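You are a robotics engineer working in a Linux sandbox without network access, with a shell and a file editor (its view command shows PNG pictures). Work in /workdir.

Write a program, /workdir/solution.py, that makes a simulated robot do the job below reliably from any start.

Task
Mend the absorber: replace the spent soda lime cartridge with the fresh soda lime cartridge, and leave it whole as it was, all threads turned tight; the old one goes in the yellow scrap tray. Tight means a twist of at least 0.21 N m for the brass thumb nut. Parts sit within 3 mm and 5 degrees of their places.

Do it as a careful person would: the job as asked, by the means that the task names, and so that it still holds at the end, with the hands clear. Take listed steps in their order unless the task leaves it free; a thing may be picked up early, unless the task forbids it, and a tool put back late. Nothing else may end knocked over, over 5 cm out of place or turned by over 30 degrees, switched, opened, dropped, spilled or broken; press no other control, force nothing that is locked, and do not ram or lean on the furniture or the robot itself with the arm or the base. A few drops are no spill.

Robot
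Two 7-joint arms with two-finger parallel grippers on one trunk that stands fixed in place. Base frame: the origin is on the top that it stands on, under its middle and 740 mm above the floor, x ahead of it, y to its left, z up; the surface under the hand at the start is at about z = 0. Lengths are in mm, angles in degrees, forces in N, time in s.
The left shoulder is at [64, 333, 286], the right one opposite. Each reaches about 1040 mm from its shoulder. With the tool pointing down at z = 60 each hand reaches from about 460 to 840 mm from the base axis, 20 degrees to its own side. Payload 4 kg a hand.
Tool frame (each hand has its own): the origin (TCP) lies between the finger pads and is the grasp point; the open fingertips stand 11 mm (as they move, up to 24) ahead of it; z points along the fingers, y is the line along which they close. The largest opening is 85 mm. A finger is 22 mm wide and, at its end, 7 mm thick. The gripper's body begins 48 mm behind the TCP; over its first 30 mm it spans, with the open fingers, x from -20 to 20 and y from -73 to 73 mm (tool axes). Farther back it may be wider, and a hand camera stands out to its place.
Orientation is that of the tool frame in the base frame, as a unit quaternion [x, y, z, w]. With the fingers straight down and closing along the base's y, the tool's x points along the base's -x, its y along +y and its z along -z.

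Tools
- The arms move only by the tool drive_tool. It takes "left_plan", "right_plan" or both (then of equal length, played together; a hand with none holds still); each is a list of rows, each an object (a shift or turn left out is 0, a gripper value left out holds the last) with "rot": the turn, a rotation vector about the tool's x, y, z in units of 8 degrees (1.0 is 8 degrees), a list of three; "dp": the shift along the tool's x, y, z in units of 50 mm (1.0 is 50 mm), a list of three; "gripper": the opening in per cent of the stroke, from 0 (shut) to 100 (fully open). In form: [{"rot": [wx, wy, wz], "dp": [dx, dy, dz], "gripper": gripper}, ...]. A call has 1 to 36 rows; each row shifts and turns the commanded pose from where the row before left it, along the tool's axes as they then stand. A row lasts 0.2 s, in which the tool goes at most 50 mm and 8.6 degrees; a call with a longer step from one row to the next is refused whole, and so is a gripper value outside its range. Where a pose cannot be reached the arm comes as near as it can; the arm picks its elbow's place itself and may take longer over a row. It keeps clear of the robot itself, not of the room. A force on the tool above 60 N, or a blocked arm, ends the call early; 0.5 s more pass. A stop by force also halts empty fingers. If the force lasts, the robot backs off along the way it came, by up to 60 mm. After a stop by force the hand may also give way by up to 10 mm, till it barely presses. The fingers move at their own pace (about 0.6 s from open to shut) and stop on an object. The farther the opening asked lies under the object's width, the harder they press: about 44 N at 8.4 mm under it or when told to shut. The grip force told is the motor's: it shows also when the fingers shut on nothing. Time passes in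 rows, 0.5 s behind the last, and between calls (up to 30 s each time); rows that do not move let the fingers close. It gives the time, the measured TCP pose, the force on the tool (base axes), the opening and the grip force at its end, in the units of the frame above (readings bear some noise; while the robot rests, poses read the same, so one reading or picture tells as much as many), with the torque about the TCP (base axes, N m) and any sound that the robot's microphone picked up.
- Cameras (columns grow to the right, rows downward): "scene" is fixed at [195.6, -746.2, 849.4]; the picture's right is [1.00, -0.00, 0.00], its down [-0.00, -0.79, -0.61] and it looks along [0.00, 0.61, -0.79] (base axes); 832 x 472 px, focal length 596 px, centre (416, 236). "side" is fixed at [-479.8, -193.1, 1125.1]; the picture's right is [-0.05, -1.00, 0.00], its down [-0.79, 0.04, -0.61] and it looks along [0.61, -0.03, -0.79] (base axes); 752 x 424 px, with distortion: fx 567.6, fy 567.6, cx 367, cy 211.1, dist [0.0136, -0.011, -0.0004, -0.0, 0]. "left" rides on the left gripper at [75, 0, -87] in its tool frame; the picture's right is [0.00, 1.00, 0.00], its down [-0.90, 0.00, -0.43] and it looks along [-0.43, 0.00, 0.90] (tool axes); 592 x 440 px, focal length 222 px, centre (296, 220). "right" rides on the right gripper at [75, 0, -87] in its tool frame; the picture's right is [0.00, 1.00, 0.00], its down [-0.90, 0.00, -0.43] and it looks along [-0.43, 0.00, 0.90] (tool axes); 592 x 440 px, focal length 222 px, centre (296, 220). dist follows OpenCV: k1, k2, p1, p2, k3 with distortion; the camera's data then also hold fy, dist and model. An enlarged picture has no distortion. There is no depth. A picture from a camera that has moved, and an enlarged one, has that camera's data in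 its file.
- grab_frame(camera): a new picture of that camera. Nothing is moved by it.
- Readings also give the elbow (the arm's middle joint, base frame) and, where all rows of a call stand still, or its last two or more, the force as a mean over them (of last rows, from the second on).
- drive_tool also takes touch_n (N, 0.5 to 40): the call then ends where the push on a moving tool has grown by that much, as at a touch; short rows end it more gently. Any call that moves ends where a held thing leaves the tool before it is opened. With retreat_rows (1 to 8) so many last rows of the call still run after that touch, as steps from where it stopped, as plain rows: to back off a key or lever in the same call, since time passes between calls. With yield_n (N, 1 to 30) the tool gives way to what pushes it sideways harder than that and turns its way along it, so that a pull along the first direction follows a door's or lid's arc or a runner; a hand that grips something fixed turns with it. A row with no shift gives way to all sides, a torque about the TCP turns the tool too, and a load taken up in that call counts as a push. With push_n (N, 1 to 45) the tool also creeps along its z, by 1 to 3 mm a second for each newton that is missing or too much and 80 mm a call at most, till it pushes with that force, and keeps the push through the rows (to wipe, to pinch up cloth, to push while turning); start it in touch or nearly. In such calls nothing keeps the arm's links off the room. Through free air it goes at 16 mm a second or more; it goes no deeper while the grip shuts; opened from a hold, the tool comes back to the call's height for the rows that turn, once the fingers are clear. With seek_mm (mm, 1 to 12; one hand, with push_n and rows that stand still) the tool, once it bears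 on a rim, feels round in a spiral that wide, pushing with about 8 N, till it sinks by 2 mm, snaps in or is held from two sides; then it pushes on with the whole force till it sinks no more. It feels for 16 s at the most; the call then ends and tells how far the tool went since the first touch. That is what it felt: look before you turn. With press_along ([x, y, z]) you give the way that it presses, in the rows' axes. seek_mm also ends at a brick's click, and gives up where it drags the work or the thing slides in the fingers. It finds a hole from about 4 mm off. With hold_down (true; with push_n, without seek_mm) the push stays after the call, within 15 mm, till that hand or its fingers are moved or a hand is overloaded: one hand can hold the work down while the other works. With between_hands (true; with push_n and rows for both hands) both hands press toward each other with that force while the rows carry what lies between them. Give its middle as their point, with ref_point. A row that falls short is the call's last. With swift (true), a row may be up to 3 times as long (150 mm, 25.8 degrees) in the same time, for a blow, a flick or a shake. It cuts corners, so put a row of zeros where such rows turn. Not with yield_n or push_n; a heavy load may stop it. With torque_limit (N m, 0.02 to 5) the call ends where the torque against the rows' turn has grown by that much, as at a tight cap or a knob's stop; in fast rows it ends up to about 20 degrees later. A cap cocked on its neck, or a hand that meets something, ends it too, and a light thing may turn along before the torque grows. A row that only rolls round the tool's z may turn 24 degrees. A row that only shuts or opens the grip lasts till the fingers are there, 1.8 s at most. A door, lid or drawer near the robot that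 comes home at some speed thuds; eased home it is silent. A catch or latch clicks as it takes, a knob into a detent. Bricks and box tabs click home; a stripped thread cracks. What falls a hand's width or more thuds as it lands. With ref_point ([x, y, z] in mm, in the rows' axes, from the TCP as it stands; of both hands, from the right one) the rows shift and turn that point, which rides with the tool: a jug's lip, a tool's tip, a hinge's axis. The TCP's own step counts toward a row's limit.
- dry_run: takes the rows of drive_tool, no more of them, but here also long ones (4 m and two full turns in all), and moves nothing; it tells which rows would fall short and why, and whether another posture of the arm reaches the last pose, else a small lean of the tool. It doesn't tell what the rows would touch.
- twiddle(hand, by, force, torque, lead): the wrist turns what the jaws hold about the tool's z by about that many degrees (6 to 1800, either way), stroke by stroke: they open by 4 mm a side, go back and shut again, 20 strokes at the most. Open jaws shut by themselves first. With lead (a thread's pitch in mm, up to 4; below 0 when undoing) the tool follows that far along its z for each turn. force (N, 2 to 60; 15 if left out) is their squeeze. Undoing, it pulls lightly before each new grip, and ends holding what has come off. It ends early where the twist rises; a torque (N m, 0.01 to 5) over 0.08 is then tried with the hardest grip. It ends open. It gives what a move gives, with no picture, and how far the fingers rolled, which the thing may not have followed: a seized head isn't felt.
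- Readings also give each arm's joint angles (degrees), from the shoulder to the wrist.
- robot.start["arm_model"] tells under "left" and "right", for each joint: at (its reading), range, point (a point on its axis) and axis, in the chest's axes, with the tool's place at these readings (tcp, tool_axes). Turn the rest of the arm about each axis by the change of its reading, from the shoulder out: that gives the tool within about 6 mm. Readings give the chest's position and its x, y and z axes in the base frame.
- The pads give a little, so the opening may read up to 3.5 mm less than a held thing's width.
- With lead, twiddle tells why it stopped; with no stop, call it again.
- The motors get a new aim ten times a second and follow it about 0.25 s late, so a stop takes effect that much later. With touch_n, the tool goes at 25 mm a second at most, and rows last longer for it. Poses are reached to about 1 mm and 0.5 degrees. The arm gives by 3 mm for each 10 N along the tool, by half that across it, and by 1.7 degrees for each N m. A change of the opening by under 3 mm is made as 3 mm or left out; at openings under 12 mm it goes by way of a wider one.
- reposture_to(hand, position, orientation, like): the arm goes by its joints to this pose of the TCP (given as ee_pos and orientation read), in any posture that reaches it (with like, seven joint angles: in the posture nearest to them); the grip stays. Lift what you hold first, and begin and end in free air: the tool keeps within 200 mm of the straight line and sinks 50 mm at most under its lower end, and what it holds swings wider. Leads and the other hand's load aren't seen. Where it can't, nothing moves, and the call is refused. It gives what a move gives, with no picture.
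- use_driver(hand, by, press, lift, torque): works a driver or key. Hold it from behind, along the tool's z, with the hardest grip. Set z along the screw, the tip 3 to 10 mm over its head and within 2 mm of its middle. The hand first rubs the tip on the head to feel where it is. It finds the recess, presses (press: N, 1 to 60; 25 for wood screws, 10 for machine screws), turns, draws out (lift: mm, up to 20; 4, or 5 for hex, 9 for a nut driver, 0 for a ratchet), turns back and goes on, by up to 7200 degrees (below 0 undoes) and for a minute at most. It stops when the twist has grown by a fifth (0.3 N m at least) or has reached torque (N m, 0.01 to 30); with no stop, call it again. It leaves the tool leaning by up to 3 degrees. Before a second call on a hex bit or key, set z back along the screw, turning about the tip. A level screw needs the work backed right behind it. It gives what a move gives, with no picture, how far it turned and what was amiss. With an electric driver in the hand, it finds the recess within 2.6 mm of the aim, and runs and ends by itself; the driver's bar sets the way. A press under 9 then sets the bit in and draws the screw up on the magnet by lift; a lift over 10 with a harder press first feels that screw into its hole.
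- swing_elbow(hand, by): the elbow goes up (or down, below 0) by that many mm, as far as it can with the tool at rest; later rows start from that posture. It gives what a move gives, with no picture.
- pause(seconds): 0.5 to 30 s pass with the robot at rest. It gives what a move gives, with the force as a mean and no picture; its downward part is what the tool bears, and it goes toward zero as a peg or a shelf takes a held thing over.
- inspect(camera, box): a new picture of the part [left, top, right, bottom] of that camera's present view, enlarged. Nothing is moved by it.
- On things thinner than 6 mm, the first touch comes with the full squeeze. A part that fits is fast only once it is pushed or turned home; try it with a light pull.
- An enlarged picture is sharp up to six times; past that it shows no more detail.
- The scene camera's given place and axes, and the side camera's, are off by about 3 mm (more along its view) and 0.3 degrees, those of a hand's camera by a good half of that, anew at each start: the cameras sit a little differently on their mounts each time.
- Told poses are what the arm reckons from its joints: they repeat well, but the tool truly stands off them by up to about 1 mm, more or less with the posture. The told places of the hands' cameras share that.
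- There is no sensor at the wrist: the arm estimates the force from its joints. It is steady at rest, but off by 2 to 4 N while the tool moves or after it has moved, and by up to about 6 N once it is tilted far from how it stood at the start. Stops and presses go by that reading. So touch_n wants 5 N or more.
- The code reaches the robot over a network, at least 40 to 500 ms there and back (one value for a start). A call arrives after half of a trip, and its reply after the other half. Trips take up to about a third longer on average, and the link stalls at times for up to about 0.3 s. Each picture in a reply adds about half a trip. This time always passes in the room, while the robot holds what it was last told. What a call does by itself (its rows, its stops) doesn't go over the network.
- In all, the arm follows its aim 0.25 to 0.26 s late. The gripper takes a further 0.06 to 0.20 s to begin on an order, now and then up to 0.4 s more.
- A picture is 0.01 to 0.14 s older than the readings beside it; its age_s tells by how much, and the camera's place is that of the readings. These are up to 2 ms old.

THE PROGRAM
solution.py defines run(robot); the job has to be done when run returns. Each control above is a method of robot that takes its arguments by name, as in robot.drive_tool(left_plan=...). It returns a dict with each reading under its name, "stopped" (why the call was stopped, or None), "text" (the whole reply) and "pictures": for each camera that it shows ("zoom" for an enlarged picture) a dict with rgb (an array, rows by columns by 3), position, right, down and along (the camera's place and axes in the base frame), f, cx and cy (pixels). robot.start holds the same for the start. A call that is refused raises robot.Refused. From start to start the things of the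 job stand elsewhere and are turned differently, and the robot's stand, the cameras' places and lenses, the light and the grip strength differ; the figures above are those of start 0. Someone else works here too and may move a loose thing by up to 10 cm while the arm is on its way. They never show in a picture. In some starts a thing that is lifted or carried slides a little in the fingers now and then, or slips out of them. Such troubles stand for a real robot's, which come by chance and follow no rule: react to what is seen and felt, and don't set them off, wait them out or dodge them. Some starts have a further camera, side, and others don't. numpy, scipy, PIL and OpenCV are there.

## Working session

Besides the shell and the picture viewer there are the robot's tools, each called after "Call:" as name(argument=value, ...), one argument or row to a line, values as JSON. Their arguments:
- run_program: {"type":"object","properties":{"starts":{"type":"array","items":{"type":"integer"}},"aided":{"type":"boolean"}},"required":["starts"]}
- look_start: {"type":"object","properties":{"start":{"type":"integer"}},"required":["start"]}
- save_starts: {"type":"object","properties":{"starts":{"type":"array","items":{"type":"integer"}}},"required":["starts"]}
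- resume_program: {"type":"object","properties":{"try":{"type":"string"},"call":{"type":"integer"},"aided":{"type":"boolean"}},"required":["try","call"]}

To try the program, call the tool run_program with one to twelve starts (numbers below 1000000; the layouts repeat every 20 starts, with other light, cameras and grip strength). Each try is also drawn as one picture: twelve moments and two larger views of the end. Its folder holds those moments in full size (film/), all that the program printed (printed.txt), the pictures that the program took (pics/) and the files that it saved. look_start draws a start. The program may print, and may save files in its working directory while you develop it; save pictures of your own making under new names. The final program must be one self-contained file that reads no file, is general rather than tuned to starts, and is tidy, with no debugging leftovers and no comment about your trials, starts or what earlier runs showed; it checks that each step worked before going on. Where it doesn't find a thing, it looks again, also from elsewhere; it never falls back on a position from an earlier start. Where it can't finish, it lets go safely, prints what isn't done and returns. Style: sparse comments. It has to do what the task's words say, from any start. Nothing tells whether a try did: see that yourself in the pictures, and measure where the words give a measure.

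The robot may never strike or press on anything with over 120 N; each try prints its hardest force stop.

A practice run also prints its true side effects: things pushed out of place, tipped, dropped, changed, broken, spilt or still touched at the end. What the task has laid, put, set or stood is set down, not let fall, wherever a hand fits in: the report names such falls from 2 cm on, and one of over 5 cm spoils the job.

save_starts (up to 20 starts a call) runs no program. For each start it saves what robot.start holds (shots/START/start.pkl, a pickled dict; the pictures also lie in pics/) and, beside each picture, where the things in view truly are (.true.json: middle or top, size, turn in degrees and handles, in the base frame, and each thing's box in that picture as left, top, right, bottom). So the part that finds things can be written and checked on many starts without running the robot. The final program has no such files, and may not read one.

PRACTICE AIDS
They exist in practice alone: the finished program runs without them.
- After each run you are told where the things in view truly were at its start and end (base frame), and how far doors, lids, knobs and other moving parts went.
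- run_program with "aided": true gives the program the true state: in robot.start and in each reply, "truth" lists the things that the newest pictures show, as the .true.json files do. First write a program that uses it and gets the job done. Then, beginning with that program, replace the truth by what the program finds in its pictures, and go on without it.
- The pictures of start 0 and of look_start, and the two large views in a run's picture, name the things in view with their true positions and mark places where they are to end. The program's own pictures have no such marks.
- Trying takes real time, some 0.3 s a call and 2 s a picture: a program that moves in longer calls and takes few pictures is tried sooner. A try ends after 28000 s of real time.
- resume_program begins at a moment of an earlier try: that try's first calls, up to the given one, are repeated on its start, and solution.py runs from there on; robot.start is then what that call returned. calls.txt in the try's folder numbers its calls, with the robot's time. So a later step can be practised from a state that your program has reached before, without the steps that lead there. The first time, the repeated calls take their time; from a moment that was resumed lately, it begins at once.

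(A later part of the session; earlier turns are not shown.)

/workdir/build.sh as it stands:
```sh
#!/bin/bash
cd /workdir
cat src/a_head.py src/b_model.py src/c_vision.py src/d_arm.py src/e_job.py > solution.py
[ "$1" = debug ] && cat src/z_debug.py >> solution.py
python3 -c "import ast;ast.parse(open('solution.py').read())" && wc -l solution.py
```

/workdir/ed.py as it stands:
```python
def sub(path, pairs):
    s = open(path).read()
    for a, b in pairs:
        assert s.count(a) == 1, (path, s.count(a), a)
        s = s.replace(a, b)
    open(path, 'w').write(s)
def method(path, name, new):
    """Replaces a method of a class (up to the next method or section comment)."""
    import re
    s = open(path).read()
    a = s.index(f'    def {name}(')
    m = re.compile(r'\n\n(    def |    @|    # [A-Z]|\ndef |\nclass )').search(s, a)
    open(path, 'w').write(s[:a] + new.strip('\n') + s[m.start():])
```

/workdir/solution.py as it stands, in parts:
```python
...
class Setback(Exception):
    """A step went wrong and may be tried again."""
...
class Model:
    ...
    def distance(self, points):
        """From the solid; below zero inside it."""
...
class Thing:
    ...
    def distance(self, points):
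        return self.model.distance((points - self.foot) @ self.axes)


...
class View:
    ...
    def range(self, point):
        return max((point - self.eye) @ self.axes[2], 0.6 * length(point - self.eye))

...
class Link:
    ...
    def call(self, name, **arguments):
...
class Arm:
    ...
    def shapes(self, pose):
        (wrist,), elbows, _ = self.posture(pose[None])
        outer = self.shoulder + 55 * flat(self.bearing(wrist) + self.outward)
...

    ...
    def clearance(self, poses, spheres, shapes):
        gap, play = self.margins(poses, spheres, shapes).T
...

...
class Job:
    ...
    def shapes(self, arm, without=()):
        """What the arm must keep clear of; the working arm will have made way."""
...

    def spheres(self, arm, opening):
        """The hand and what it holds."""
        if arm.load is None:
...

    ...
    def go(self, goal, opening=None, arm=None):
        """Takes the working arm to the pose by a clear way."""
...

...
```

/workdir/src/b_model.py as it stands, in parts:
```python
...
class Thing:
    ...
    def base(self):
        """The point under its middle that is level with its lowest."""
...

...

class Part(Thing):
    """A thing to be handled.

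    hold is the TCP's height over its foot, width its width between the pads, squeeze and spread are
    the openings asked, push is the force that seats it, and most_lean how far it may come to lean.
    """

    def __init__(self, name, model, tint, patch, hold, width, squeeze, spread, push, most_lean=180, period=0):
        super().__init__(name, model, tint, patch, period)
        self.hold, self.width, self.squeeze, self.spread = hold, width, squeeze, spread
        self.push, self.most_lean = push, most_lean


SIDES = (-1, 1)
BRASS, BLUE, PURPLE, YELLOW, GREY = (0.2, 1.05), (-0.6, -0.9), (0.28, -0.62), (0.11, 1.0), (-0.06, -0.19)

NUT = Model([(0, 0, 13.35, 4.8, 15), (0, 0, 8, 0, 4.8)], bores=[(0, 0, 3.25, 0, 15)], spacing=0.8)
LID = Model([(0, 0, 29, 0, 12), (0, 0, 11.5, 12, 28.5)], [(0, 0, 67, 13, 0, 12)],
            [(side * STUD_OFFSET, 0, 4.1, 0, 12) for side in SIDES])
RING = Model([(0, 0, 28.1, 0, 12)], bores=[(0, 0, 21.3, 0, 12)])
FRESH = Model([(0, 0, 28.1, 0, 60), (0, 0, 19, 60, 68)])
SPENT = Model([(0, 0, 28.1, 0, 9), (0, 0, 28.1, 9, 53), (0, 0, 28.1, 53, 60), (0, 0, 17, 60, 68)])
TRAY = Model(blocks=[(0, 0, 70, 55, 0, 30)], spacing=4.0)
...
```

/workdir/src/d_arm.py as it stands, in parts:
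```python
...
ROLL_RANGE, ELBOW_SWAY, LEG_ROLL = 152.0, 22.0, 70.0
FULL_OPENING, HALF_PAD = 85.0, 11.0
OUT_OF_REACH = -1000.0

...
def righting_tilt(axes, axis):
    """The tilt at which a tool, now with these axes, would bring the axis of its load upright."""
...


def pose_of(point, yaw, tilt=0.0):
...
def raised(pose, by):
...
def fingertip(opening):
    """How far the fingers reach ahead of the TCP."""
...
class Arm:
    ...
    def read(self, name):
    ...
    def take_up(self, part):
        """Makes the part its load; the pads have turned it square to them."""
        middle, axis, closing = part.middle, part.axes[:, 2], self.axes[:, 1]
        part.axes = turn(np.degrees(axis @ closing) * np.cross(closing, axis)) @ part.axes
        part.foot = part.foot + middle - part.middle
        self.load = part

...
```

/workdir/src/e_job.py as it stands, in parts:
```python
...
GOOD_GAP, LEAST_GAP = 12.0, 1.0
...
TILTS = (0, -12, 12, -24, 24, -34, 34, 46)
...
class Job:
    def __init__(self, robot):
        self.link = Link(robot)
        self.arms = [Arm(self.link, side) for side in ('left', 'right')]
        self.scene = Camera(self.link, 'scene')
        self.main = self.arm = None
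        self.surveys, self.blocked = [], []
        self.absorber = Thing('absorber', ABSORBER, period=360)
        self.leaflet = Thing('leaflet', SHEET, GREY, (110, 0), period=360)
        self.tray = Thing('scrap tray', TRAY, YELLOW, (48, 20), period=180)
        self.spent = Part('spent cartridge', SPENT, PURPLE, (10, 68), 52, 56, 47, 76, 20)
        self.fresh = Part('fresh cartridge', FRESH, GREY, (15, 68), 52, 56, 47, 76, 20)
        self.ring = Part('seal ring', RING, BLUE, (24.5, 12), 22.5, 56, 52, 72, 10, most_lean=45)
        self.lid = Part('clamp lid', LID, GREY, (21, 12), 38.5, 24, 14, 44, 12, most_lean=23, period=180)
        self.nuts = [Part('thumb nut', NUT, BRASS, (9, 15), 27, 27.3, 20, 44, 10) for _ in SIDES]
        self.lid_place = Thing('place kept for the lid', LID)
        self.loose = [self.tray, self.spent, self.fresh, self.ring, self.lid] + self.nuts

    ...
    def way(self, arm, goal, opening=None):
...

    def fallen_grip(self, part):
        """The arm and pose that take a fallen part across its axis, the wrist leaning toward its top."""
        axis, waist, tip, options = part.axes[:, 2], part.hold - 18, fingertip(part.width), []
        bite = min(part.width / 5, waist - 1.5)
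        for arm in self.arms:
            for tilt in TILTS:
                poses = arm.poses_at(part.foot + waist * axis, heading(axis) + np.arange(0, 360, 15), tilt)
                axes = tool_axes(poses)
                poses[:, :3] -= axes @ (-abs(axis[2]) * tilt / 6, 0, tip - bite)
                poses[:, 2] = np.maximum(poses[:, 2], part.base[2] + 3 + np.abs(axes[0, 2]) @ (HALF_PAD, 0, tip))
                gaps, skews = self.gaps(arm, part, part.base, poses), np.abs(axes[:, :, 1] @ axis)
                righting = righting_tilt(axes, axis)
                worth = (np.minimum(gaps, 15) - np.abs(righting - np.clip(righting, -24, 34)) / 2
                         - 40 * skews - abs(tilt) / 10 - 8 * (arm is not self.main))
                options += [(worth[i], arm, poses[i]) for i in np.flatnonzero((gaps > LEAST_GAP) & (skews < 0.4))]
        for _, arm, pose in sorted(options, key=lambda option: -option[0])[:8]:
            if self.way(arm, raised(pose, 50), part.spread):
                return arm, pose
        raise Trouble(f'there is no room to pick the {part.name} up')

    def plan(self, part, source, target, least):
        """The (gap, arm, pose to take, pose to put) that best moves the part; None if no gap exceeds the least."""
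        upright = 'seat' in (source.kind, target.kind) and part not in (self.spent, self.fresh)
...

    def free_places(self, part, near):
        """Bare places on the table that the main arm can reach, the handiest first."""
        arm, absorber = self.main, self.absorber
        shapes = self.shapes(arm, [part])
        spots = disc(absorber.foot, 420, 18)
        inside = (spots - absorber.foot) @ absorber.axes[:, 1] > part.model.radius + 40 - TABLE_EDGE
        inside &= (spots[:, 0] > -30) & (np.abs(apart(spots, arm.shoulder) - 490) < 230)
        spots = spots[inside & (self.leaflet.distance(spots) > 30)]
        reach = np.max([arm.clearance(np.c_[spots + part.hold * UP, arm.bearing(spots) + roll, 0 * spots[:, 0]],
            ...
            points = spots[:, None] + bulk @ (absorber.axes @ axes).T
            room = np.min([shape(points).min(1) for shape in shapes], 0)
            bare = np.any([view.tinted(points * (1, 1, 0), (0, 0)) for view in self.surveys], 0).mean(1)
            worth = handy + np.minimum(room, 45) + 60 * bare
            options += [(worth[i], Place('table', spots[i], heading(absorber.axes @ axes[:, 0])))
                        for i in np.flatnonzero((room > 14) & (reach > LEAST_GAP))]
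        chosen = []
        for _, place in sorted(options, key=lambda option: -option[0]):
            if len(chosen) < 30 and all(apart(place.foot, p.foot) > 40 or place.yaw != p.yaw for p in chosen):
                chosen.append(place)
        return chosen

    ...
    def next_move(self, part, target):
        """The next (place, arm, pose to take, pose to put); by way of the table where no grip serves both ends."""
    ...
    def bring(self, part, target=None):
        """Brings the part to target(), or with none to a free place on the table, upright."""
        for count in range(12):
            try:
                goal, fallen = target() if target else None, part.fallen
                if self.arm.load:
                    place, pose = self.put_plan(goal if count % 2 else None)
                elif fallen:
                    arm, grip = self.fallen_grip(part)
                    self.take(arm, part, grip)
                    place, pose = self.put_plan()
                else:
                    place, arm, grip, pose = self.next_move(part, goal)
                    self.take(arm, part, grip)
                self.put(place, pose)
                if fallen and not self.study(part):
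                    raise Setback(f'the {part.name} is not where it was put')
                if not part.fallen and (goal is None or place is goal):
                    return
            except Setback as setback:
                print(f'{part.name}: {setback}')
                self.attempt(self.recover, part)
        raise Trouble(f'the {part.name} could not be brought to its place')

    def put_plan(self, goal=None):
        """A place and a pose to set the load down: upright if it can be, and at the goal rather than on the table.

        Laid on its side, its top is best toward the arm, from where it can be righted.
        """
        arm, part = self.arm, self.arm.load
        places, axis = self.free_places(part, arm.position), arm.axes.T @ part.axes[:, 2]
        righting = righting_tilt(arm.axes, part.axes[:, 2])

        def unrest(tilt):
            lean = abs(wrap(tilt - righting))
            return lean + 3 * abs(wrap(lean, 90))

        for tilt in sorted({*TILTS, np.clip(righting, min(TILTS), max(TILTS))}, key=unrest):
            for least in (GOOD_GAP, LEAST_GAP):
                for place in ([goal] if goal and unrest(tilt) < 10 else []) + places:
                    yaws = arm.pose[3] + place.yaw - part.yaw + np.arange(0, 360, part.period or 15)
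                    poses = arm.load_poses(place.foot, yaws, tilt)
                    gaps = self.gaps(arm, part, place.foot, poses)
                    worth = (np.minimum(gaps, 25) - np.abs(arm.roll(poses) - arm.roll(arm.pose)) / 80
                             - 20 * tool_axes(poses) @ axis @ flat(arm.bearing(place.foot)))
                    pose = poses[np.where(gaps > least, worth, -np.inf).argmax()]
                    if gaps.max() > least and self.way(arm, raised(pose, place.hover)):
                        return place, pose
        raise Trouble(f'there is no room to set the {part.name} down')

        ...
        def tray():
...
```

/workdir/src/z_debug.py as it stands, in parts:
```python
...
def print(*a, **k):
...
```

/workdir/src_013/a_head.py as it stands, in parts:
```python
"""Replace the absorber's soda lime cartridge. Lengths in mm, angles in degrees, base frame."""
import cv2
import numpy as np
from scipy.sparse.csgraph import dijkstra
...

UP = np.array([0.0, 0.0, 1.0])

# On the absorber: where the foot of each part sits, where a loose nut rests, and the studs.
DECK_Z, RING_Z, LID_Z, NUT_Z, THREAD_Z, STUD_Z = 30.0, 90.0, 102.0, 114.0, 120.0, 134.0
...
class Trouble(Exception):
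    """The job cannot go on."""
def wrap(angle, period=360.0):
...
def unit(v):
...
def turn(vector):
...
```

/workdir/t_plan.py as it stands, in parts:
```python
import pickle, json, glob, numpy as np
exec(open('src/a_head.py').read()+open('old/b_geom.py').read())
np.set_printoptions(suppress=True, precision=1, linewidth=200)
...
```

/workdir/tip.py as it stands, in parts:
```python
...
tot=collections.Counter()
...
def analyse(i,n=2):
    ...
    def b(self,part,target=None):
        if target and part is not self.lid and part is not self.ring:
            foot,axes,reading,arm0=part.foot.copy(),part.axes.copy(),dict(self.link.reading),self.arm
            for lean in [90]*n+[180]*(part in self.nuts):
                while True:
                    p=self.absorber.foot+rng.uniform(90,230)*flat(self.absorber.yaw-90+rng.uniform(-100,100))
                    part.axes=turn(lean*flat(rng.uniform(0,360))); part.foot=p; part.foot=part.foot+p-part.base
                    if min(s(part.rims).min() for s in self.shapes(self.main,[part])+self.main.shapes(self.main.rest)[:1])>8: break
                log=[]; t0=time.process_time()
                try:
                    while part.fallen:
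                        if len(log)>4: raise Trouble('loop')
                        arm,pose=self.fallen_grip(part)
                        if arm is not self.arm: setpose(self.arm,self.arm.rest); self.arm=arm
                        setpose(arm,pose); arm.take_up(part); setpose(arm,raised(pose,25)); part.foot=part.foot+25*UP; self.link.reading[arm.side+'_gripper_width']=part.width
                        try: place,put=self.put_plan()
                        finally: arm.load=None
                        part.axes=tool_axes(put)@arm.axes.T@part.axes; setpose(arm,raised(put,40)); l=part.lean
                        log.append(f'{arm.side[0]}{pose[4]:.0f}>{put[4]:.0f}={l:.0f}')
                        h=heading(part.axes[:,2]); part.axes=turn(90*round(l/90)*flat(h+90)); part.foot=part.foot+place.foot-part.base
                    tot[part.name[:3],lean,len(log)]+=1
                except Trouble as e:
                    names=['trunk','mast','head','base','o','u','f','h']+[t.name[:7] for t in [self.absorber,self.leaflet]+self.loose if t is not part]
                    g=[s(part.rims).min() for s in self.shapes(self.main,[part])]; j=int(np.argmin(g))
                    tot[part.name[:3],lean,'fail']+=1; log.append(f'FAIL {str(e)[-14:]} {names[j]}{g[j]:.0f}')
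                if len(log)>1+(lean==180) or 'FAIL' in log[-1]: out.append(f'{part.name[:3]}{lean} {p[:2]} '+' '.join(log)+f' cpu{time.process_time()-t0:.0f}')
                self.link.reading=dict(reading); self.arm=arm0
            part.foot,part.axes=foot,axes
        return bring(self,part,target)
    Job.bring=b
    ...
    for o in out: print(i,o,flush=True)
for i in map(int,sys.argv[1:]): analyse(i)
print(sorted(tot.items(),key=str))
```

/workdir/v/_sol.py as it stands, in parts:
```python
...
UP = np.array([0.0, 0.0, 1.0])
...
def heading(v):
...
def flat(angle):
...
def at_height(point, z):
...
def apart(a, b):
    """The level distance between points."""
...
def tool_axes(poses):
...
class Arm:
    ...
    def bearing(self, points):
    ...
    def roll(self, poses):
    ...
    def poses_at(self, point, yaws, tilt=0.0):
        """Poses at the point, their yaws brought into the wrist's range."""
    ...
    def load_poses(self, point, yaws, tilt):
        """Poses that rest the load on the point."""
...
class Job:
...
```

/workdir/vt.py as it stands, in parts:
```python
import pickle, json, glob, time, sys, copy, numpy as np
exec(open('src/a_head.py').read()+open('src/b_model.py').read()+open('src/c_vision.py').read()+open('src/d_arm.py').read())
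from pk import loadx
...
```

```bash
cd /workdir && python3 - <<'EOF'
from ed import *
sub('src/e_job.py',[
('''        Laid on its side, its top is best toward the arm, from where it can be righted.
''','''        It is laid on its side only where the wrist can lean toward its top to take it again.
'''),
('''                    gaps = self.gaps(arm, part, place.foot, poses)
                    worth = (np.minimum(gaps, 25) - np.abs(arm.roll(poses) - arm.roll(arm.pose)) / 80
                             - 20 * tool_axes(poses) @ axis @ flat(arm.bearing(place.foot)))
                    pose = poses[np.where(gaps > least, worth, -np.inf).argmax()]
''','''                    gaps, tops = self.gaps(arm, part, place.foot, poses), tool_axes(poses) @ axis
                    if abs(tops[0, 2]) < 0.7:
                        again = arm.poses_at(place.foot + 30 * UP, heading(tops), min(TILTS))
                        gaps = np.minimum(gaps, self.gaps(arm, part, place.foot, again))
                    pose = poses[np.argmax(np.minimum(gaps, 25) - np.abs(arm.roll(poses) - arm.roll(arm.pose)) / 80)]
'''),
])
sub('tip.py',[("p=self.absorber.foot+rng.uniform(90,230)*flat(self.absorber.yaw-90+rng.uniform(-100,100))","far=self.tray.foot if part is self.spent else foot; p=at_height(self.absorber.foot+rng.uniform(0.3,1)*(far-self.absorber.foot)+rng.normal(0,45,3),0)")])
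EOF
(timeout 570 python3 tip.py 0 1 2 3 4 5 6 > v/r1.txt 2>&1 &); sleep 2; timeout 570 python3 tip.py 11 12 13 14 15 16 17 | grep "FAIL\|^\["; while pgrep -f tip.py >/dev/null; do sleep 1; done; grep "FAIL\|^\[" v/r1.txt
```

```text
11 thu180 [199. 236.] r-12>-12=180 r-24>-24=180 r-24>-24=180 r-24>-24=180 r-24>-24=180 FAIL loop absorbe52 cpu16
13 fre90 [ -15. -127.] FAIL h cartridge up trunk37 cpu0
14 spe90 [ 142. -290.] FAIL t cartridge up clamp l8 cpu0
14 thu90 [ 240. -240.] FAIL e thumb nut up scrap t11 cpu0
15 spe90 [ 330. -111.] FAIL t cartridge up absorbe9 cpu0
15 spe90 [ 312. -145.] FAIL t cartridge up scrap t8 cpu0
15 thu90 [ 225. -205.] FAIL e thumb nut up absorbe16 cpu0
16 spe90 [ 210. -209.] FAIL t cartridge up scrap t9 cpu0
16 thu90 [ 310. -121.] FAIL e thumb nut up scrap t12 cpu0
[(('fre', 90, 'fail'), 1), (('fre', 90, 1), 3), (('fre', 90, 2), 10), (('spe', 90, 'fail'), 4), (('spe', 90, 1), 5), (('spe', 90, 2), 4), (('spe', 90, 3), 1), (('thu', 180, 'fail'), 1), (('thu', 180, 2), 10), (('thu', 180, 3), 3), (('thu', 90, 'fail'), 3), (('thu', 90, 1), 13), (('thu', 90, 2), 12)]
0 spe90 [ 323. -375.] FAIL t cartridge up scrap t10 cpu0
3 spe90 [ 139. -245.] FAIL t cartridge up absorbe13 cpu0
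3 thu180 [253.   2.] l-34>-34=180 l-34>-34=180 l-34>-34=180 l-34>-34=180 l-34>-34=180 FAIL loop leaflet41 cpu15
3 thu90 [ 135. -255.] FAIL e thumb nut up absorbe35 cpu0
3 thu180 [ 115. -216.] l-12>-12=180 l-24>-24=180 l-24>-24=180 l34>34=180 l34>34=180 FAIL loop scrap t43 cpu10
4 thu90 [319. -44.] FAIL e thumb nut up absorbe10 cpu0
5 spe90 [ 194. -335.] FAIL t cartridge up scrap t9 cpu0
5 thu90 [ 336. -240.] FAIL e thumb nut up scrap t11 cpu0
6 thu90 [ 64. -43.] FAIL e thumb nut up trunk10 cpu0
6 thu180 [ 164. -192.] l-12>-12=180 l-34>-34=180 l-34>-34=180 l-34>-34=180 l-34>-34=180 FAIL loop absorbe52 cpu19
6 thu180 [ 461. -204.] l-24>-24=180 l-24>-24=180 l-24>-24=180 l-24>-24=180 l-24>-24=180 FAIL loop scrap t42 cpu14
[(('fre', 90, 1), 4), (('fre', 90, 2), 10), (('spe', 90, 'fail'), 3), (('spe', 90, 1), 6), (('spe', 90, 2), 5), (('thu', 180, 'fail'), 4), (('thu', 180, 2), 6), (('thu', 180, 4), 2), (('thu', 180, 5), 2), (('thu', 90, 'fail'), 4), (('thu', 90, 1), 4), (('thu', 90, 2), 19), (('thu', 90, 3), 1)]
```

```bash
cd /workdir && python3 - <<'EOF'
from ed import *
E='src/e_job.py'
s=open('src/b_model.py').read()
a=s.index('class Part('); b=s.index('SIDES = ')
s=s[:a]+'''class Part(Thing):
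    """A thing to be handled.

    hold is the TCP's height over its foot and girth its diameter there; the fingers open by play more
    than its width between them and are asked for pinch less. push is the force that seats it.
    """

    def __init__(self, name, model, tint, patch, hold, girth, pinch, play, push, most_lean=180, period=0):
        super().__init__(name, model, tint, patch, period)
        self.hold, self.girth, self.pinch, self.play = hold, girth, pinch, play
        self.push, self.most_lean, self.width = push, most_lean, girth

    @property
    def squeeze(self):
        return self.width - self.pinch

    @property
    def spread(self):
        return min(self.width + self.play, FULL_OPENING)


'''+s[b:]
open('src/b_model.py','w').write(s)
sub('src/d_arm.py',[('FULL_OPENING, HALF_PAD = 85.0, 11.0\n',''),
('''        """Makes the part its load; the pads have turned it square to them."""
        middle, axis, closing = part.middle, part.axes[:, 2], self.axes[:, 1]
        part.axes = turn(np.degrees(axis @ closing) * np.cross(closing, axis)) @ part.axes
''','''        """Makes the part its load; the pads have turned it square to them."""
        middle, axis, closing = part.middle, part.axes[:, 2], self.axes[:, 1]
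        skew = wrap(np.degrees(np.arcsin(np.clip(axis @ closing, -1, 1))), 90)
        part.axes = turn(skew * unit(np.cross(closing, axis))) @ part.axes
''')])
sub('src/a_head.py',[('UP = np.array([0.0, 0.0, 1.0])\n','UP = np.array([0.0, 0.0, 1.0])\nFULL_OPENING, HALF_PAD = 85.0, 11.0\n')])
sub(E,[
('52, 56, 47, 76, 20)\n        self.fresh','52, 56, 9, 20, 20)\n        self.fresh'),
('52, 56, 47, 76, 20)','52, 56, 9, 20, 20)'),
('22.5, 56, 52, 72, 10','22.5, 56, 4, 16, 10'),
('38.5, 24, 14, 44, 12','38.5, 24, 10, 20, 12'),
('27, 27.3, 20, 44, 10','27, 27.3, 7.3, 16.7, 10'),
('''                else:
                    place, arm, grip, pose = self.next_move(part, goal)
''','''                else:
                    part.width = part.girth
                    place, arm, grip, pose = self.next_move(part, goal)
'''),
('''        righting = righting_tilt(arm.axes, part.axes[:, 2])

        def unrest(tilt):
            lean = abs(wrap(tilt - righting))
            return lean + 3 * abs(wrap(lean, 90))
''','''        righting = righting_tilt(arm.axes, part.axes[:, 2])

        def unrest(tilt):
            lean = np.degrees(np.arccos(np.clip(tool_axes(pose_of(UP, 0, tilt))[2] @ axis, -1, 1)))
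            return lean + 3 * abs(wrap(lean, 90)) + abs(tilt - arm.pose[4]) / 10
'''),
('''                        gaps = np.minimum(gaps, self.gaps(arm, part, place.foot, again))
''','''                        gaps = np.minimum(gaps, np.maximum(self.gaps(arm, part, place.foot, again), 2 * LEAST_GAP))
'''),
('It is laid on its side only where the wrist can lean toward its top to take it again.','On its side it is best laid where the wrist can lean toward its top to take it again.'),
])
method(E,'fallen_grip','''
    def fallen_grip(self, part):
        """The arm and pose that take a fallen part: across its axis, leaning toward its top, or else by its ends."""
        axis, waist, options = part.axes[:, 2], part.hold - 18, []
        bite = min(part.girth / 5, waist - 1.5)
        holds = [(0, part.girth)] + [(90, part.model.height)] * (abs(axis[2]) < 0.3)
        for (askance, part.width), arm, tilt in product(holds, self.arms, TILTS):
            poses = arm.poses_at(part.foot + waist * axis, heading(axis) + np.arange(0, 360, 15), tilt)
            axes, tip = tool_axes(poses), fingertip(part.width)
            poses[:, :3] -= axes @ (-abs(axis[2]) * tilt / 6, 0, tip - bite)
            poses[:, 2] = np.maximum(poses[:, 2], part.base[2] + 3 + np.abs(axes[0, 2]) @ (HALF_PAD, 0, tip))
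            gaps = self.gaps(arm, part, part.base, poses)
            skews = np.abs(np.degrees(np.arcsin(np.abs(axes[:, :, 1] @ axis).clip(0, 1))) - askance)
            righting = askance + (not askance) * righting_tilt(axes, axis)
            worth = (np.minimum(gaps, 15) - np.abs(righting - np.clip(righting, -24, 34)) / 2
                     - 0.7 * skews - abs(tilt) / 10 - 8 * (arm is not self.main))
            options += [(worth[i], part.width, arm, poses[i]) for i in np.flatnonzero((gaps > LEAST_GAP) & (skews < 23))]
        for _, part.width, arm, pose in sorted(options, key=lambda option: -option[0])[:8]:
            if self.way(arm, raised(pose, 50), part.spread):
                return arm, pose
        raise Trouble(f'there is no room to pick the {part.name} up')
''')
sub('src/a_head.py',[('import cv2\n','from itertools import product\n\nimport cv2\n')])
sub('tip.py',[("part.foot,part.axes=foot,axes\n","part.foot,part.axes,part.width=foot,axes,part.girth\n"),("{arm.side[0]}{pose[4]:.0f}>","{arm.side[0]}{part.width:.0f}:{pose[4]:.0f}>")])
EOF
(timeout 570 python3 tip.py 0 1 2 3 4 5 6 > v/r1.txt 2>&1 &); sleep 2; timeout 570 python3 tip.py 11 12 13 14 15 16 17 | grep "FAIL\|^\[\|rror\|68:"; while pgrep -f tip.py >/dev/null; do sleep 1; done; grep "FAIL\|^\[\|rror" v/r1.txt
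```

```text
[]
TypeError: can't multiply sequence by non-int of type 'numpy.bool'
TypeError: can't multiply sequence by non-int of type 'numpy.bool'
TypeError: can't multiply sequence by non-int of type 'numpy.bool'
TypeError: can't multiply sequence by non-int of type 'numpy.bool'
TypeError: can't multiply sequence by non-int of type 'numpy.bool'
TypeError: can't multiply sequence by non-int of type 'numpy.bool'
TypeError: can't multiply sequence by non-int of type 'numpy.bool'
[]Traceback (most recent call last):
  File "/workdir/fake.py", line 106, in go
    rb.step=name; step()
                  ~~~~^^
  File "/workdir/v/_sol.py", line 1537, in <lambda>
    ('put the spent cartridge in the tray', lambda: self.bring(self.spent, tray)),
                                                    ~~~~~~~~~~^^^^^^^^^^^^^^^^^^
  File "/workdir/tip.py", line 22, in b
    arm,pose=self.fallen_grip(part)
             ~~~~~~~~~~~~~~~~^^^^^^
  File "/workdir/v/_sol.py", line 1135, in fallen_grip
    holds = [(0, part.girth)] + [(90, part.model.height)] * (abs(axis[2]) < 0.3)
                                ~~~~~~~~~~~~~~~~~~~~~~~~~~^~~~~~~~~~~~~~~~~~~~~~
TypeError: can't multiply sequence by non-int of type 'numpy.bool'
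Traceback (most recent call last):
  File "/workdir/fake.py", line 106, in go
    rb.step=name; step()
                  ~~~~^^
  File "/workdir/v/_sol.py", line 1537, in <lambda>
    ('put the spent cartridge in the tray', lambda: self.bring(self.spent, tray)),
                                                    ~~~~~~~~~~^^^^^^^^^^^^^^^^^^
  File "/workdir/tip.py", line 22, in b
    arm,pose=self.fallen_grip(part)
             ~~~~~~~~~~~~~~~~^^^^^^
  File "/workdir/v/_sol.py", line 1135, in fallen_grip
    holds = [(0, part.girth)] + [(90, part.model.height)] * (abs(axis[2]) < 0.3)
                                ~~~~~~~~~~~~~~~~~~~~~~~~~~^~~~~~~~~~~~~~~~~~~~~~
TypeError: can't multiply sequence by non-int of type 'numpy.bool'
Traceback (most recent call last):
  File "/workdir/fake.py", line 106, in go
    rb.step=name; step()
                  ~~~~^^
  File "/workdir/v/_sol.py", line 1537, in <lambda>
    ('put the spent cartridge in the tray', lambda: self.bring(self.spent, tray)),
                                                    ~~~~~~~~~~^^^^^^^^^^^^^^^^^^
  File "/workdir/tip.py", line 22, in b
    arm,pose=self.fallen_grip(part)
             ~~~~~~~~~~~~~~~~^^^^^^
  File "/workdir/v/_sol.py", line 1135, in fallen_grip
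    holds = [(0, part.girth)] + [(90, part.model.height)] * (abs(axis[2]) < 0.3)
                                ~~~~~~~~~~~~~~~~~~~~~~~~~~^~~~~~~~~~~~~~~~~~~~~~
TypeError: can't multiply sequence by non-int of type 'numpy.bool'
Traceback (most recent call last):
  File "/workdir/fake.py", line 106, in go
    rb.step=name; step()
                  ~~~~^^
  File "/workdir/v/_sol.py", line 1537, in <lambda>
    ('put the spent cartridge in the tray', lambda: self.bring(self.spent, tray)),
                                                    ~~~~~~~~~~^^^^^^^^^^^^^^^^^^
  File "/workdir/tip.py", line 22, in b
    arm,pose=self.fallen_grip(part)
             ~~~~~~~~~~~~~~~~^^^^^^
  File "/workdir/v/_sol.py", line 1135, in fallen_grip
    holds = [(0, part.girth)] + [(90, part.model.height)] * (abs(axis[2]) < 0.3)
                                ~~~~~~~~~~~~~~~~~~~~~~~~~~^~~~~~~~~~~~~~~~~~~~~~
TypeError: can't multiply sequence by non-int of type 'numpy.bool'
Traceback (most recent call last):
  File "/workdir/fake.py", line 106, in go
    rb.step=name; step()
                  ~~~~^^
  File "/workdir/v/_sol.py", line 1537, in <lambda>
    ('put the spent cartridge in the tray', lambda: self.bring(self.spent, tray)),
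                                                    ~~~~~~~~~~^^^^^^^^^^^^^^^^^^
  File "/workdir/tip.py", line 22, in b
    arm,pose=self.fallen_grip(part)
             ~~~~~~~~~~~~~~~~^^^^^^
  File "/workdir/v/_sol.py", line 1135, in fallen_grip
    holds = [(0, part.girth)] + [(90, part.model.height)] * (abs(axis[2]) < 0.3)
                                ~~~~~~~~~~~~~~~~~~~~~~~~~~^~~~~~~~~~~~~~~~~~~~~~
TypeError: can't multiply sequence by non-int of type 'numpy.bool'
Traceback (most recent call last):
  File "/workdir/fake.py", line 106, in go
    rb.step=name; step()
                  ~~~~^^
  File "/workdir/v/_sol.py", line 1537, in <lambda>
    ('put the spent cartridge in the tray', lambda: self.bring(self.spent, tray)),
                                                    ~~~~~~~~~~^^^^^^^^^^^^^^^^^^
  File "/workdir/tip.py", line 22, in b
    arm,pose=self.fallen_grip(part)
             ~~~~~~~~~~~~~~~~^^^^^^
  File "/workdir/v/_sol.py", line 1135, in fallen_grip
    holds = [(0, part.girth)] + [(90, part.model.height)] * (abs(axis[2]) < 0.3)
                                ~~~~~~~~~~~~~~~~~~~~~~~~~~^~~~~~~~~~~~~~~~~~~~~~
TypeError: can't multiply sequence by non-int of type 'numpy.bool'
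Traceback (most recent call last):
  File "/workdir/fake.py", line 106, in go
    rb.step=name; step()
                  ~~~~^^
  File "/workdir/v/_sol.py", line 1537, in <lambda>
    ('put the spent cartridge in the tray', lambda: self.bring(self.spent, tray)),
                                                    ~~~~~~~~~~^^^^^^^^^^^^^^^^^^
  File "/workdir/tip.py", line 22, in b
    arm,pose=self.fallen_grip(part)
             ~~~~~~~~~~~~~~~~^^^^^^
  File "/workdir/v/_sol.py", line 1135, in fallen_grip
    holds = [(0, part.girth)] + [(90, part.model.height)] * (abs(axis[2]) < 0.3)
                                ~~~~~~~~~~~~~~~~~~~~~~~~~~^~~~~~~~~~~~~~~~~~~~~~
TypeError: can't multiply sequence by non-int of type 'numpy.bool'
```

```bash
cd /workdir && python3 - <<'EOF'
from ed import *
s=open('src/e_job.py').read()
old="holds = [(0, part.girth)] + [(90, part.model.height)] * (abs(axis[2]) < 0.3)"
if old in s:
    sub('src/e_job.py',[(old,"holds = [(0, part.girth)] + ([(90, part.model.height)] if abs(axis[2]) < 0.3 else [])")])
EOF
grep -n "holds = " src/e_job.py
(timeout 560 python3 tip.py 0 1 2 3 4 5 6 > v/r1.txt 2>&1 &); sleep 2; timeout 560 python3 tip.py 11 12 13 14 15 16 17 > v/r2.txt 2>&1; while pgrep -f "python3 tip.py" >/dev/null; do sleep 1; done; grep -h "FAIL\|^\[\|rror\|68:" v/r1.txt v/r2.txt | head -40
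```

```text
331:        holds = [(0, part.girth)] + ([(90, part.model.height)] if abs(axis[2]) < 0.3 else [])
0 spe90 [ 323. -375.] r68:-12>-12=90 l56:-12>-12=90 l56:-24>46=20 cpu4
0 fre90 [153.  32.] l68:12>12=90 r56:-24>-24=90 r56:-34>-34=90 r56:-34>-34=90 r56:-34>-34=90 FAIL loop absorbe28 cpu9
1 spe90 [355. -99.] l68:0>0=90 l56:-34>-34=90 l56:-34>-34=90 l56:-34>-34=90 l56:-34>-34=90 FAIL loop absorbe10 cpu6
1 spe90 [ 431. -365.] l56:24>24=90 l56:24>24=90 l56:24>24=90 l56:24>24=90 l56:24>24=90 FAIL loop absorbe17 cpu6
3 spe90 [ 163. -373.] l68:34>34=90 l68:-12>-12=90 l68:-12>-12=90 l68:-12>-12=90 l68:-12>-12=90 FAIL loop scrap t10 cpu8
3 spe90 [ 139. -245.] l68:0>0=90 l68:0>0=90 l68:0>0=90 l68:0>0=90 l68:0>0=90 FAIL loop fresh c26 cpu8
3 fre90 [  36. -163.] l68:12>12=90 l56:-24>46=20 cpu5
3 thu90 [ 135. -255.] l15:-12>-12=90 l15:0>0=90 l15:0>0=90 l15:0>0=90 l15:0>0=90 FAIL loop scrap t42 cpu10
3 thu180 [ 115. -216.] l27:-12>-12=180 l27:-24>46=110 l27:-12>-12=90 l15:0>0=90 l15:0>0=90 FAIL loop scrap t47 cpu11
4 thu90 [319. -44.] FAIL e thumb nut up absorbe10 cpu1
5 spe90 [ 194. -335.] l68:0>0=90 l56:-34>46=10 cpu3
5 fre90 [  83. -223.] l68:46>46=90 l68:0>0=90 l56:-34>46=10 cpu5
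5 fre90 [  77. -135.] l68:0>0=90 l56:-34>46=10 cpu3
6 spe90 [ 459. -209.] l56:0>0=90 l56:0>0=90 l56:0>0=90 l56:0>0=90 l56:0>0=90 FAIL loop fresh c19 cpu9
6 spe90 [ 555. -253.] r68:0>0=90 r56:-34>46=10 cpu3
6 fre90 [ 147. -222.] l68:0>0=90 l56:-34>46=10 cpu3
6 thu90 [ 64. -43.] FAIL e thumb nut up trunk10 cpu1
[(('fre', 90, 'fail'), 1), (('fre', 90, 1), 4), (('fre', 90, 2), 8), (('fre', 90, 3), 1), (('spe', 90, 'fail'), 5), (('spe', 90, 1), 3), (('spe', 90, 2), 4), (('spe', 90, 3), 1), (('spe', 90, 4), 1), (('thu', 180, 'fail'), 1), (('thu', 180, 2), 2), (('thu', 180, 3), 9), (('thu', 180, 4), 1), (('thu', 180, 5), 1), (('thu', 90, 'fail'), 3), (('thu', 90, 1), 4), (('thu', 90, 2), 21)]
11 spe90 [95. 56.] r56:-24>-24=90 r68:0>0=90 r56:-34>46=10 cpu5
11 spe90 [161.  57.] r68:0>0=90 r56:-34>46=10 cpu3
11 fre90 [193. 287.] r68:0>0=90 r56:-34>46=10 cpu3
12 fre90 [181.  23.] r68:0>0=90 r56:-34>46=10 cpu3
12 fre90 [168.  21.] l68:12>12=90 l56:-34>46=10 cpu3
13 fre90 [ -15. -127.] l68:24>24=90 l68:12>12=90 l68:12>12=90 l68:12>12=90 l68:12>12=90 FAIL loop absorbe23 cpu8
14 spe90 [ 142. -290.] l68:-12>-12=90 l56:-34>46=10 cpu3
14 fre90 [ 61. 136.] r68:-12>-12=90 r56:-34>46=10 cpu3
15 spe90 [ 330. -111.] l68:0>0=90 l56:-24>46=20 cpu3
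15 spe90 [ 312. -145.] l68:0>0=90 l56:-24>46=20 cpu3
15 fre90 [197. 133.] l68:-24>-24=90 l56:-34>46=10 cpu3
16 spe90 [ 213. -233.] l68:0>0=90 l56:-34>46=10 cpu3
16 spe90 [ 210. -209.] l68:0>0=90 l56:-34>46=10 cpu3
16 fre90 [ 69. 103.] r68:0>0=90 r56:-34>46=10 cpu3
[(('fre', 90, 'fail'), 1), (('fre', 90, 1), 2), (('fre', 90, 2), 11), (('spe', 90, 1), 4), (('spe', 90, 2), 9), (('spe', 90, 3), 1), (('thu', 180, 2), 6), (('thu', 180, 3), 6), (('thu', 180, 4), 2), (('thu', 90, 1), 10), (('thu', 90, 2), 18)]
```

```bash
cd /workdir && python3 - <<'EOF'
from ed import *
E='src/e_job.py'
method(E,'put_plan','''
    def resting_poses(self, place, tilt):
        """Poses that set the load down at the place, their gaps, and the gaps for righting it from there."""
        arm, part = self.arm, self.arm.load
        poses = arm.load_poses(place.foot, arm.pose[3] + place.yaw - part.yaw + np.arange(0, 360, part.period or 15), tilt)
        gaps, tops = self.gaps(arm, part, place.foot, poses), tool_axes(poses) @ arm.axes.T @ part.axes[:, 2]
        if abs(tops[0, 2]) > 0.7 or gaps.max() <= LEAST_GAP:
            return poses, gaps, gaps
        leaning = [arm.poses_at(place.foot + 30 * UP, heading(tops) + 180 * (t > 0), t) for t in (min(TILTS), max(TILTS))]
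        return poses, gaps, np.max([self.gaps(arm, part, place.foot, again) for again in leaning], 0)

    def put_plan(self, goal=None):
        """A place and a pose to set the load down: upright if it can be, and at the goal rather than on the table."""
        arm, part = self.arm, self.arm.load
        places, axis = self.free_places(part, arm.position, 60), arm.axes.T @ part.axes[:, 2]
        righting = np.clip(righting_tilt(arm.axes, part.axes[:, 2]), min(TILTS), max(TILTS))

        def unrest(tilt):
            lean = np.degrees(np.arccos(np.clip(tool_axes(pose_of(UP, 0, tilt))[2] @ axis, -1, 1)))
            return lean + 3 * abs(wrap(lean, 90)) + abs(tilt - arm.pose[4]) / 10

        for tilt in sorted({righting, *TILTS}, key=unrest):
            options = []
            for rank, place in enumerate(([goal] if goal and unrest(tilt) < 10 else []) + places):
                poses, gaps, onward = self.resting_poses(place, tilt)
                worth = (np.minimum(gaps, GOOD_GAP) + np.clip(onward, -GOOD_GAP, GOOD_GAP) - rank / 10
                         - np.abs(arm.roll(poses) - arm.roll(arm.pose)) / 80)
                if gaps.max() > LEAST_GAP:
                    best = np.where(gaps > LEAST_GAP, worth, -np.inf).argmax()
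                    options.append((worth[best], place, poses[best]))
            for _, place, pose in sorted(options, key=lambda option: -option[0])[:5]:
                if self.way(arm, raised(pose, place.hover)):
                    return place, pose
        raise Trouble(f'there is no room to set the {part.name} down')
''')
sub(E,[('def free_places(self, part, near):','def free_places(self, part, near, count=30):'),('if len(chosen) < 30 and','if len(chosen) < count and')])
EOF
(timeout 500 python3 tip.py 0 1 3 > v/r1.txt 2>&1 &); sleep 2; timeout 500 python3 tip.py 6 13 11 > v/r2.txt 2>&1; while pgrep -f "python3 tip.py" >/dev/null; do sleep 1; done; grep -h "FAIL\|^\[\|rror" v/r1.txt v/r2.txt | head -30
```

```text
0 spe90 [ 306. -404.] r56:-34>-34=90 r56:-34>-34=90 r56:-34>-34=90 r56:-34>-34=90 r56:-34>-34=90 FAIL loop absorbe15 cpu10
0 thu90 [ 105. -104.] l27:0>0=90 l27:-12>-12=90 l27:-12>-12=90 l27:-12>-12=90 l27:-12>-12=90 FAIL loop scrap t33 cpu13
0 thu180 [  62. -168.] l27:-24>46=110 l15:12>12=90 l27:-12>-12=90 l27:-12>-12=90 l27:-12>-12=90 FAIL loop scrap t33 cpu13
0 thu180 [ 412. -221.] l27:-24>46=110 l15:12>12=90 l27:-12>-12=90 l27:-12>-12=90 l27:-12>-12=90 FAIL loop scrap t33 cpu13
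1 spe90 [355. -99.] l68:0>0=90 l56:-34>-34=90 l56:-34>-34=90 l56:-34>-34=90 l56:-34>-34=90 FAIL loop absorbe10 cpu7
1 spe90 [ 431. -365.] l56:24>24=90 l56:-12>-12=90 l56:-12>-12=90 l56:-12>-12=90 l56:-12>-12=90 FAIL loop absorbe11 cpu7
3 thu90 [302. -52.] l27:-12>-12=90 l27:34>34=90 l27:34>34=90 l27:34>34=90 l27:34>34=90 FAIL loop scrap t48 cpu10
[(('fre', 90, 1), 2), (('fre', 90, 2), 4), (('spe', 90, 'fail'), 3), (('spe', 90, 2), 2), (('spe', 90, 3), 1), (('thu', 180, 'fail'), 2), (('thu', 180, 2), 2), (('thu', 180, 3), 1), (('thu', 180, 4), 1), (('thu', 90, 'fail'), 2), (('thu', 90, 1), 2), (('thu', 90, 2), 8)]
6 thu90 [ 64. -43.] FAIL e thumb nut up trunk10 cpu1
[(('fre', 90, 2), 5), (('fre', 90, 3), 1), (('spe', 90, 1), 2), (('spe', 90, 2), 3), (('spe', 90, 3), 1), (('thu', 180, 2), 2), (('thu', 180, 3), 2), (('thu', 180, 4), 2), (('thu', 90, 'fail'), 1), (('thu', 90, 1), 3), (('thu', 90, 2), 8)]
```

```bash
cd /workdir && cat > tip2.py <<'EOF'
import sys
src=open('tip.py').read().replace("for i in map(int,sys.argv[1:]): analyse(i)\nprint(sorted(tot.items(),key=str))\n","")
exec(src)
rp=Job.resting_poses; way=Job.way; pp=Job.put_plan; fg=Job.fallen_grip; st={}
def rp2(self,place,tilt):
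    r=rp(self,place,tilt); a=st.setdefault(round(tilt),[0,-999,-999]); a[0]+=int(r[1].max()>1); a[1]=max(a[1],round(r[1].max())); a[2]=max(a[2],round(np.minimum(r[1],r[2]).max())); return r
def way2(self,arm,goal,*a):
    r=way(self,arm,goal,*a)
    if r is None: st['noway']=st.get('noway',0)+1
    return r
def pp2(self,*a):
    st.clear(); r=pp(self,*a); print('  put',st,r[1],'rad',round(apart(r[1],self.arm.shoulder)),file=sys.stderr); return r
def fg2(self,part):
    st.clear(); r=fg(self,part); print(part.name[:3],part.base,'h',round(heading(part.axes[:,2])),'lean',round(part.lean),r[0].side,part.width,r[1],'right',round(righting_tilt(tool_axes(r[1]),part.axes[:,2])),st,file=sys.stderr); return r
Job.resting_poses=rp2; Job.way=way2; Job.put_plan=pp2; Job.fallen_grip=fg2
analyse(int(sys.argv[1]))
EOF
(timeout 300 python3 tip2.py 1 > v/r1.txt 2>&1 &); timeout 300 python3 tip2.py 0 > v/r2.txt 2>&1; sleep 5; head -14 v/r1.txt | cut -c1-220; echo; grep -A5 -m1 "^thu \[ *105" v/r2.txt | cut -c1-220
```

```text
spe [355. -99.   0.] h 42 lean 90 left 68.0 [355. -99.  33. -48.   0.] right -111 {}
  put {0: [1, 21, 4]} [ 280.   43.   33. -120.    0.] rad 362
spe [280.  43.   0.] h -30 lean 90 left 56 [284.  41.  35. -30. -34.] right 56 {}
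  put {46: [0, -999, -999], -34: [1, 4, 4]} [284.  41.  35. -30. -34.] rad 366
spe [280.  43.   0.] h -30 lean 90 left 56 [284.  41.  35. -30. -34.] right 56 {}
  put {46: [0, -999, -999], -34: [1, 4, 4]} [284.  41.  35. -30. -34.] rad 366
spe [280.  43.   0.] h -30 lean 90 left 56 [284.  41.  35. -30. -34.] right 56 {}
  put {46: [0, -999, -999], -34: [1, 4, 4]} [284.  41.  35. -30. -34.] rad 366
spe [280.  43.   0.] h -30 lean 90 left 56 [284.  41.  35. -30. -34.] right 56 {}
  put {46: [0, -999, -999], -34: [1, 4, 4]} [284.  41.  35. -30. -34.] rad 366
spe [ 431. -365.    0.] h 106 lean 90 left 56 [ 430. -361.   36.  -74.   24.] right -66 {}
  put {24: [1, 24, -3]} [278.  41.  36.  45.  24.] rad 362
spe [280.  43.   0.] h -135 lean 90 left 56 [ 279.   42.   36. -135.  -12.] right 78 {}
  put {-12: [1, 23, 3]} [ 279.   42.   36. -135.  -12.] rad 362

thu [ 105. -104.    0.] h 139 lean 90 left 27.3 [ 104. -103.   32. -206.    0.] right 90 {}
  put {0: [17, 38, 13]} [ 440. -207.   32. -150.    0.] rad 658
thu [ 441. -207.    0.] h -150 lean 90 left 27.3 [ 436. -210.   31. -150.  -12.] right 78 {}
  put {-12: [18, 27, 18]} [ 436. -210.   31. -150.  -12.] rad 658
thu [ 441. -207.    0.] h -150 lean 90 left 27.3 [ 436. -210.   31. -150.  -12.] right 78 {}
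  put {-12: [18, 27, 18]} [ 436. -210.   31. -150.  -12.] rad 658
```

```bash
cd /workdir && python3 - <<'EOF'
from ed import *
E='src/e_job.py'
sub(E,[
("for t in (min(TILTS), max(TILTS))]\n","for t in (-39, 51)]\n"),
('''            options = []
            for rank, place in enumerate(([goal] if goal and unrest(tilt) < 10 else []) + places):
''','''            options, fits = [], goal and (goal.kind == 'tray' or unrest(tilt) < 10)
            for rank, place in enumerate(([goal] if fits else []) + places):
'''),
('''options.append((worth[best], place, poses[best]))''','''options.append((worth[best] + 50 * (place is goal), place, poses[best]))'''),
('''                    place, pose = self.put_plan()
''','''                    place, pose = self.put_plan(goal if goal and goal.kind == 'tray' else None)
'''),
('''                if not part.fallen and (goal is None or place is goal):
''','''                if (goal is None or place is goal) and (place.kind == 'tray' or not part.fallen):
'''),
])
sub('tip.py',[("try: place,put=self.put_plan()","try: place,put=self.put_plan(target() if part is self.spent else None)"),
("                        h=heading(part.axes[:,2]);","                        if place.kind=='tray': break\n                        h=heading(part.axes[:,2]);")])
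EOF
(timeout 560 python3 tip.py 0 1 2 3 4 > v/r1.txt 2>&1 &); sleep 2; timeout 560 python3 tip.py 6 13 14 15 19 > v/r2.txt 2>&1; while pgrep -f "python3 tip.py" >/dev/null; do sleep 1; done; grep -h "FAIL\|^\[\|rror" v/r1.txt v/r2.txt | head -30
```

```text
4 thu90 [319. -44.] FAIL e thumb nut up absorbe10 cpu1
[(('fre', 90, 1), 4), (('fre', 90, 2), 6), (('spe', 90, 1), 10), (('thu', 180, 2), 3), (('thu', 180, 3), 6), (('thu', 180, 4), 1), (('thu', 90, 'fail'), 1), (('thu', 90, 1), 4), (('thu', 90, 2), 15)]
6 thu90 [ 64. -43.] FAIL e thumb nut up trunk10 cpu1
[(('fre', 90, 2), 9), (('fre', 90, 3), 1), (('spe', 90, 1), 8), (('spe', 90, 2), 2), (('thu', 180, 2), 4), (('thu', 180, 3), 5), (('thu', 180, 4), 1), (('thu', 90, 'fail'), 1), (('thu', 90, 1), 2), (('thu', 90, 2), 17)]
```

```bash
cd /workdir && cat > src/z_inject.py <<'EOF'

# ---- TEST: lets each part go once on its way
_put0 = Job.put; _let = set()
def _put(self, place, pose):
    arm, part = self.arm, self.arm.load
    if place.kind != 'table' and part not in _let:
        _let.add(part)
        rng = np.random.default_rng(int(abs(self.absorber.foot[0]) * 1000) + len(_let))
        for _ in range(40):
            u = rng.uniform(0.1, 0.8); point = arm.position * (1 - u) + pose[:3] * u
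            tilt = rng.choice([46, 46, 40, -34, 0]) if part.most_lean > 90 else arm.pose[4] + rng.uniform(-15, 15)
            z = rng.uniform(15, 80) + part.hold + 30 * (self.absorber.distance(at_height(point, 20)) < 20)
            poses = arm.poses_at(at_height(point, z), arm.pose[3] + rng.uniform(-90, 90, 8), tilt)
            poses = poses[arm.clearance(poses, self.spheres(arm, arm.opening), self.shapes(arm, [part])) > 8]
            if len(poses) and self.way(arm, poses[0]):
                self.go(poses[0]); arm.grip(part.spread); self.link.call('pause', seconds=1)
                raise Setback('LET GO')
    return _put0(self, place, pose)
Job.put = _put
EOF
./build.sh debug && cat src/z_inject.py >> solution.py && python3 -c "import solution"
```

```text
1636 solution.py
```

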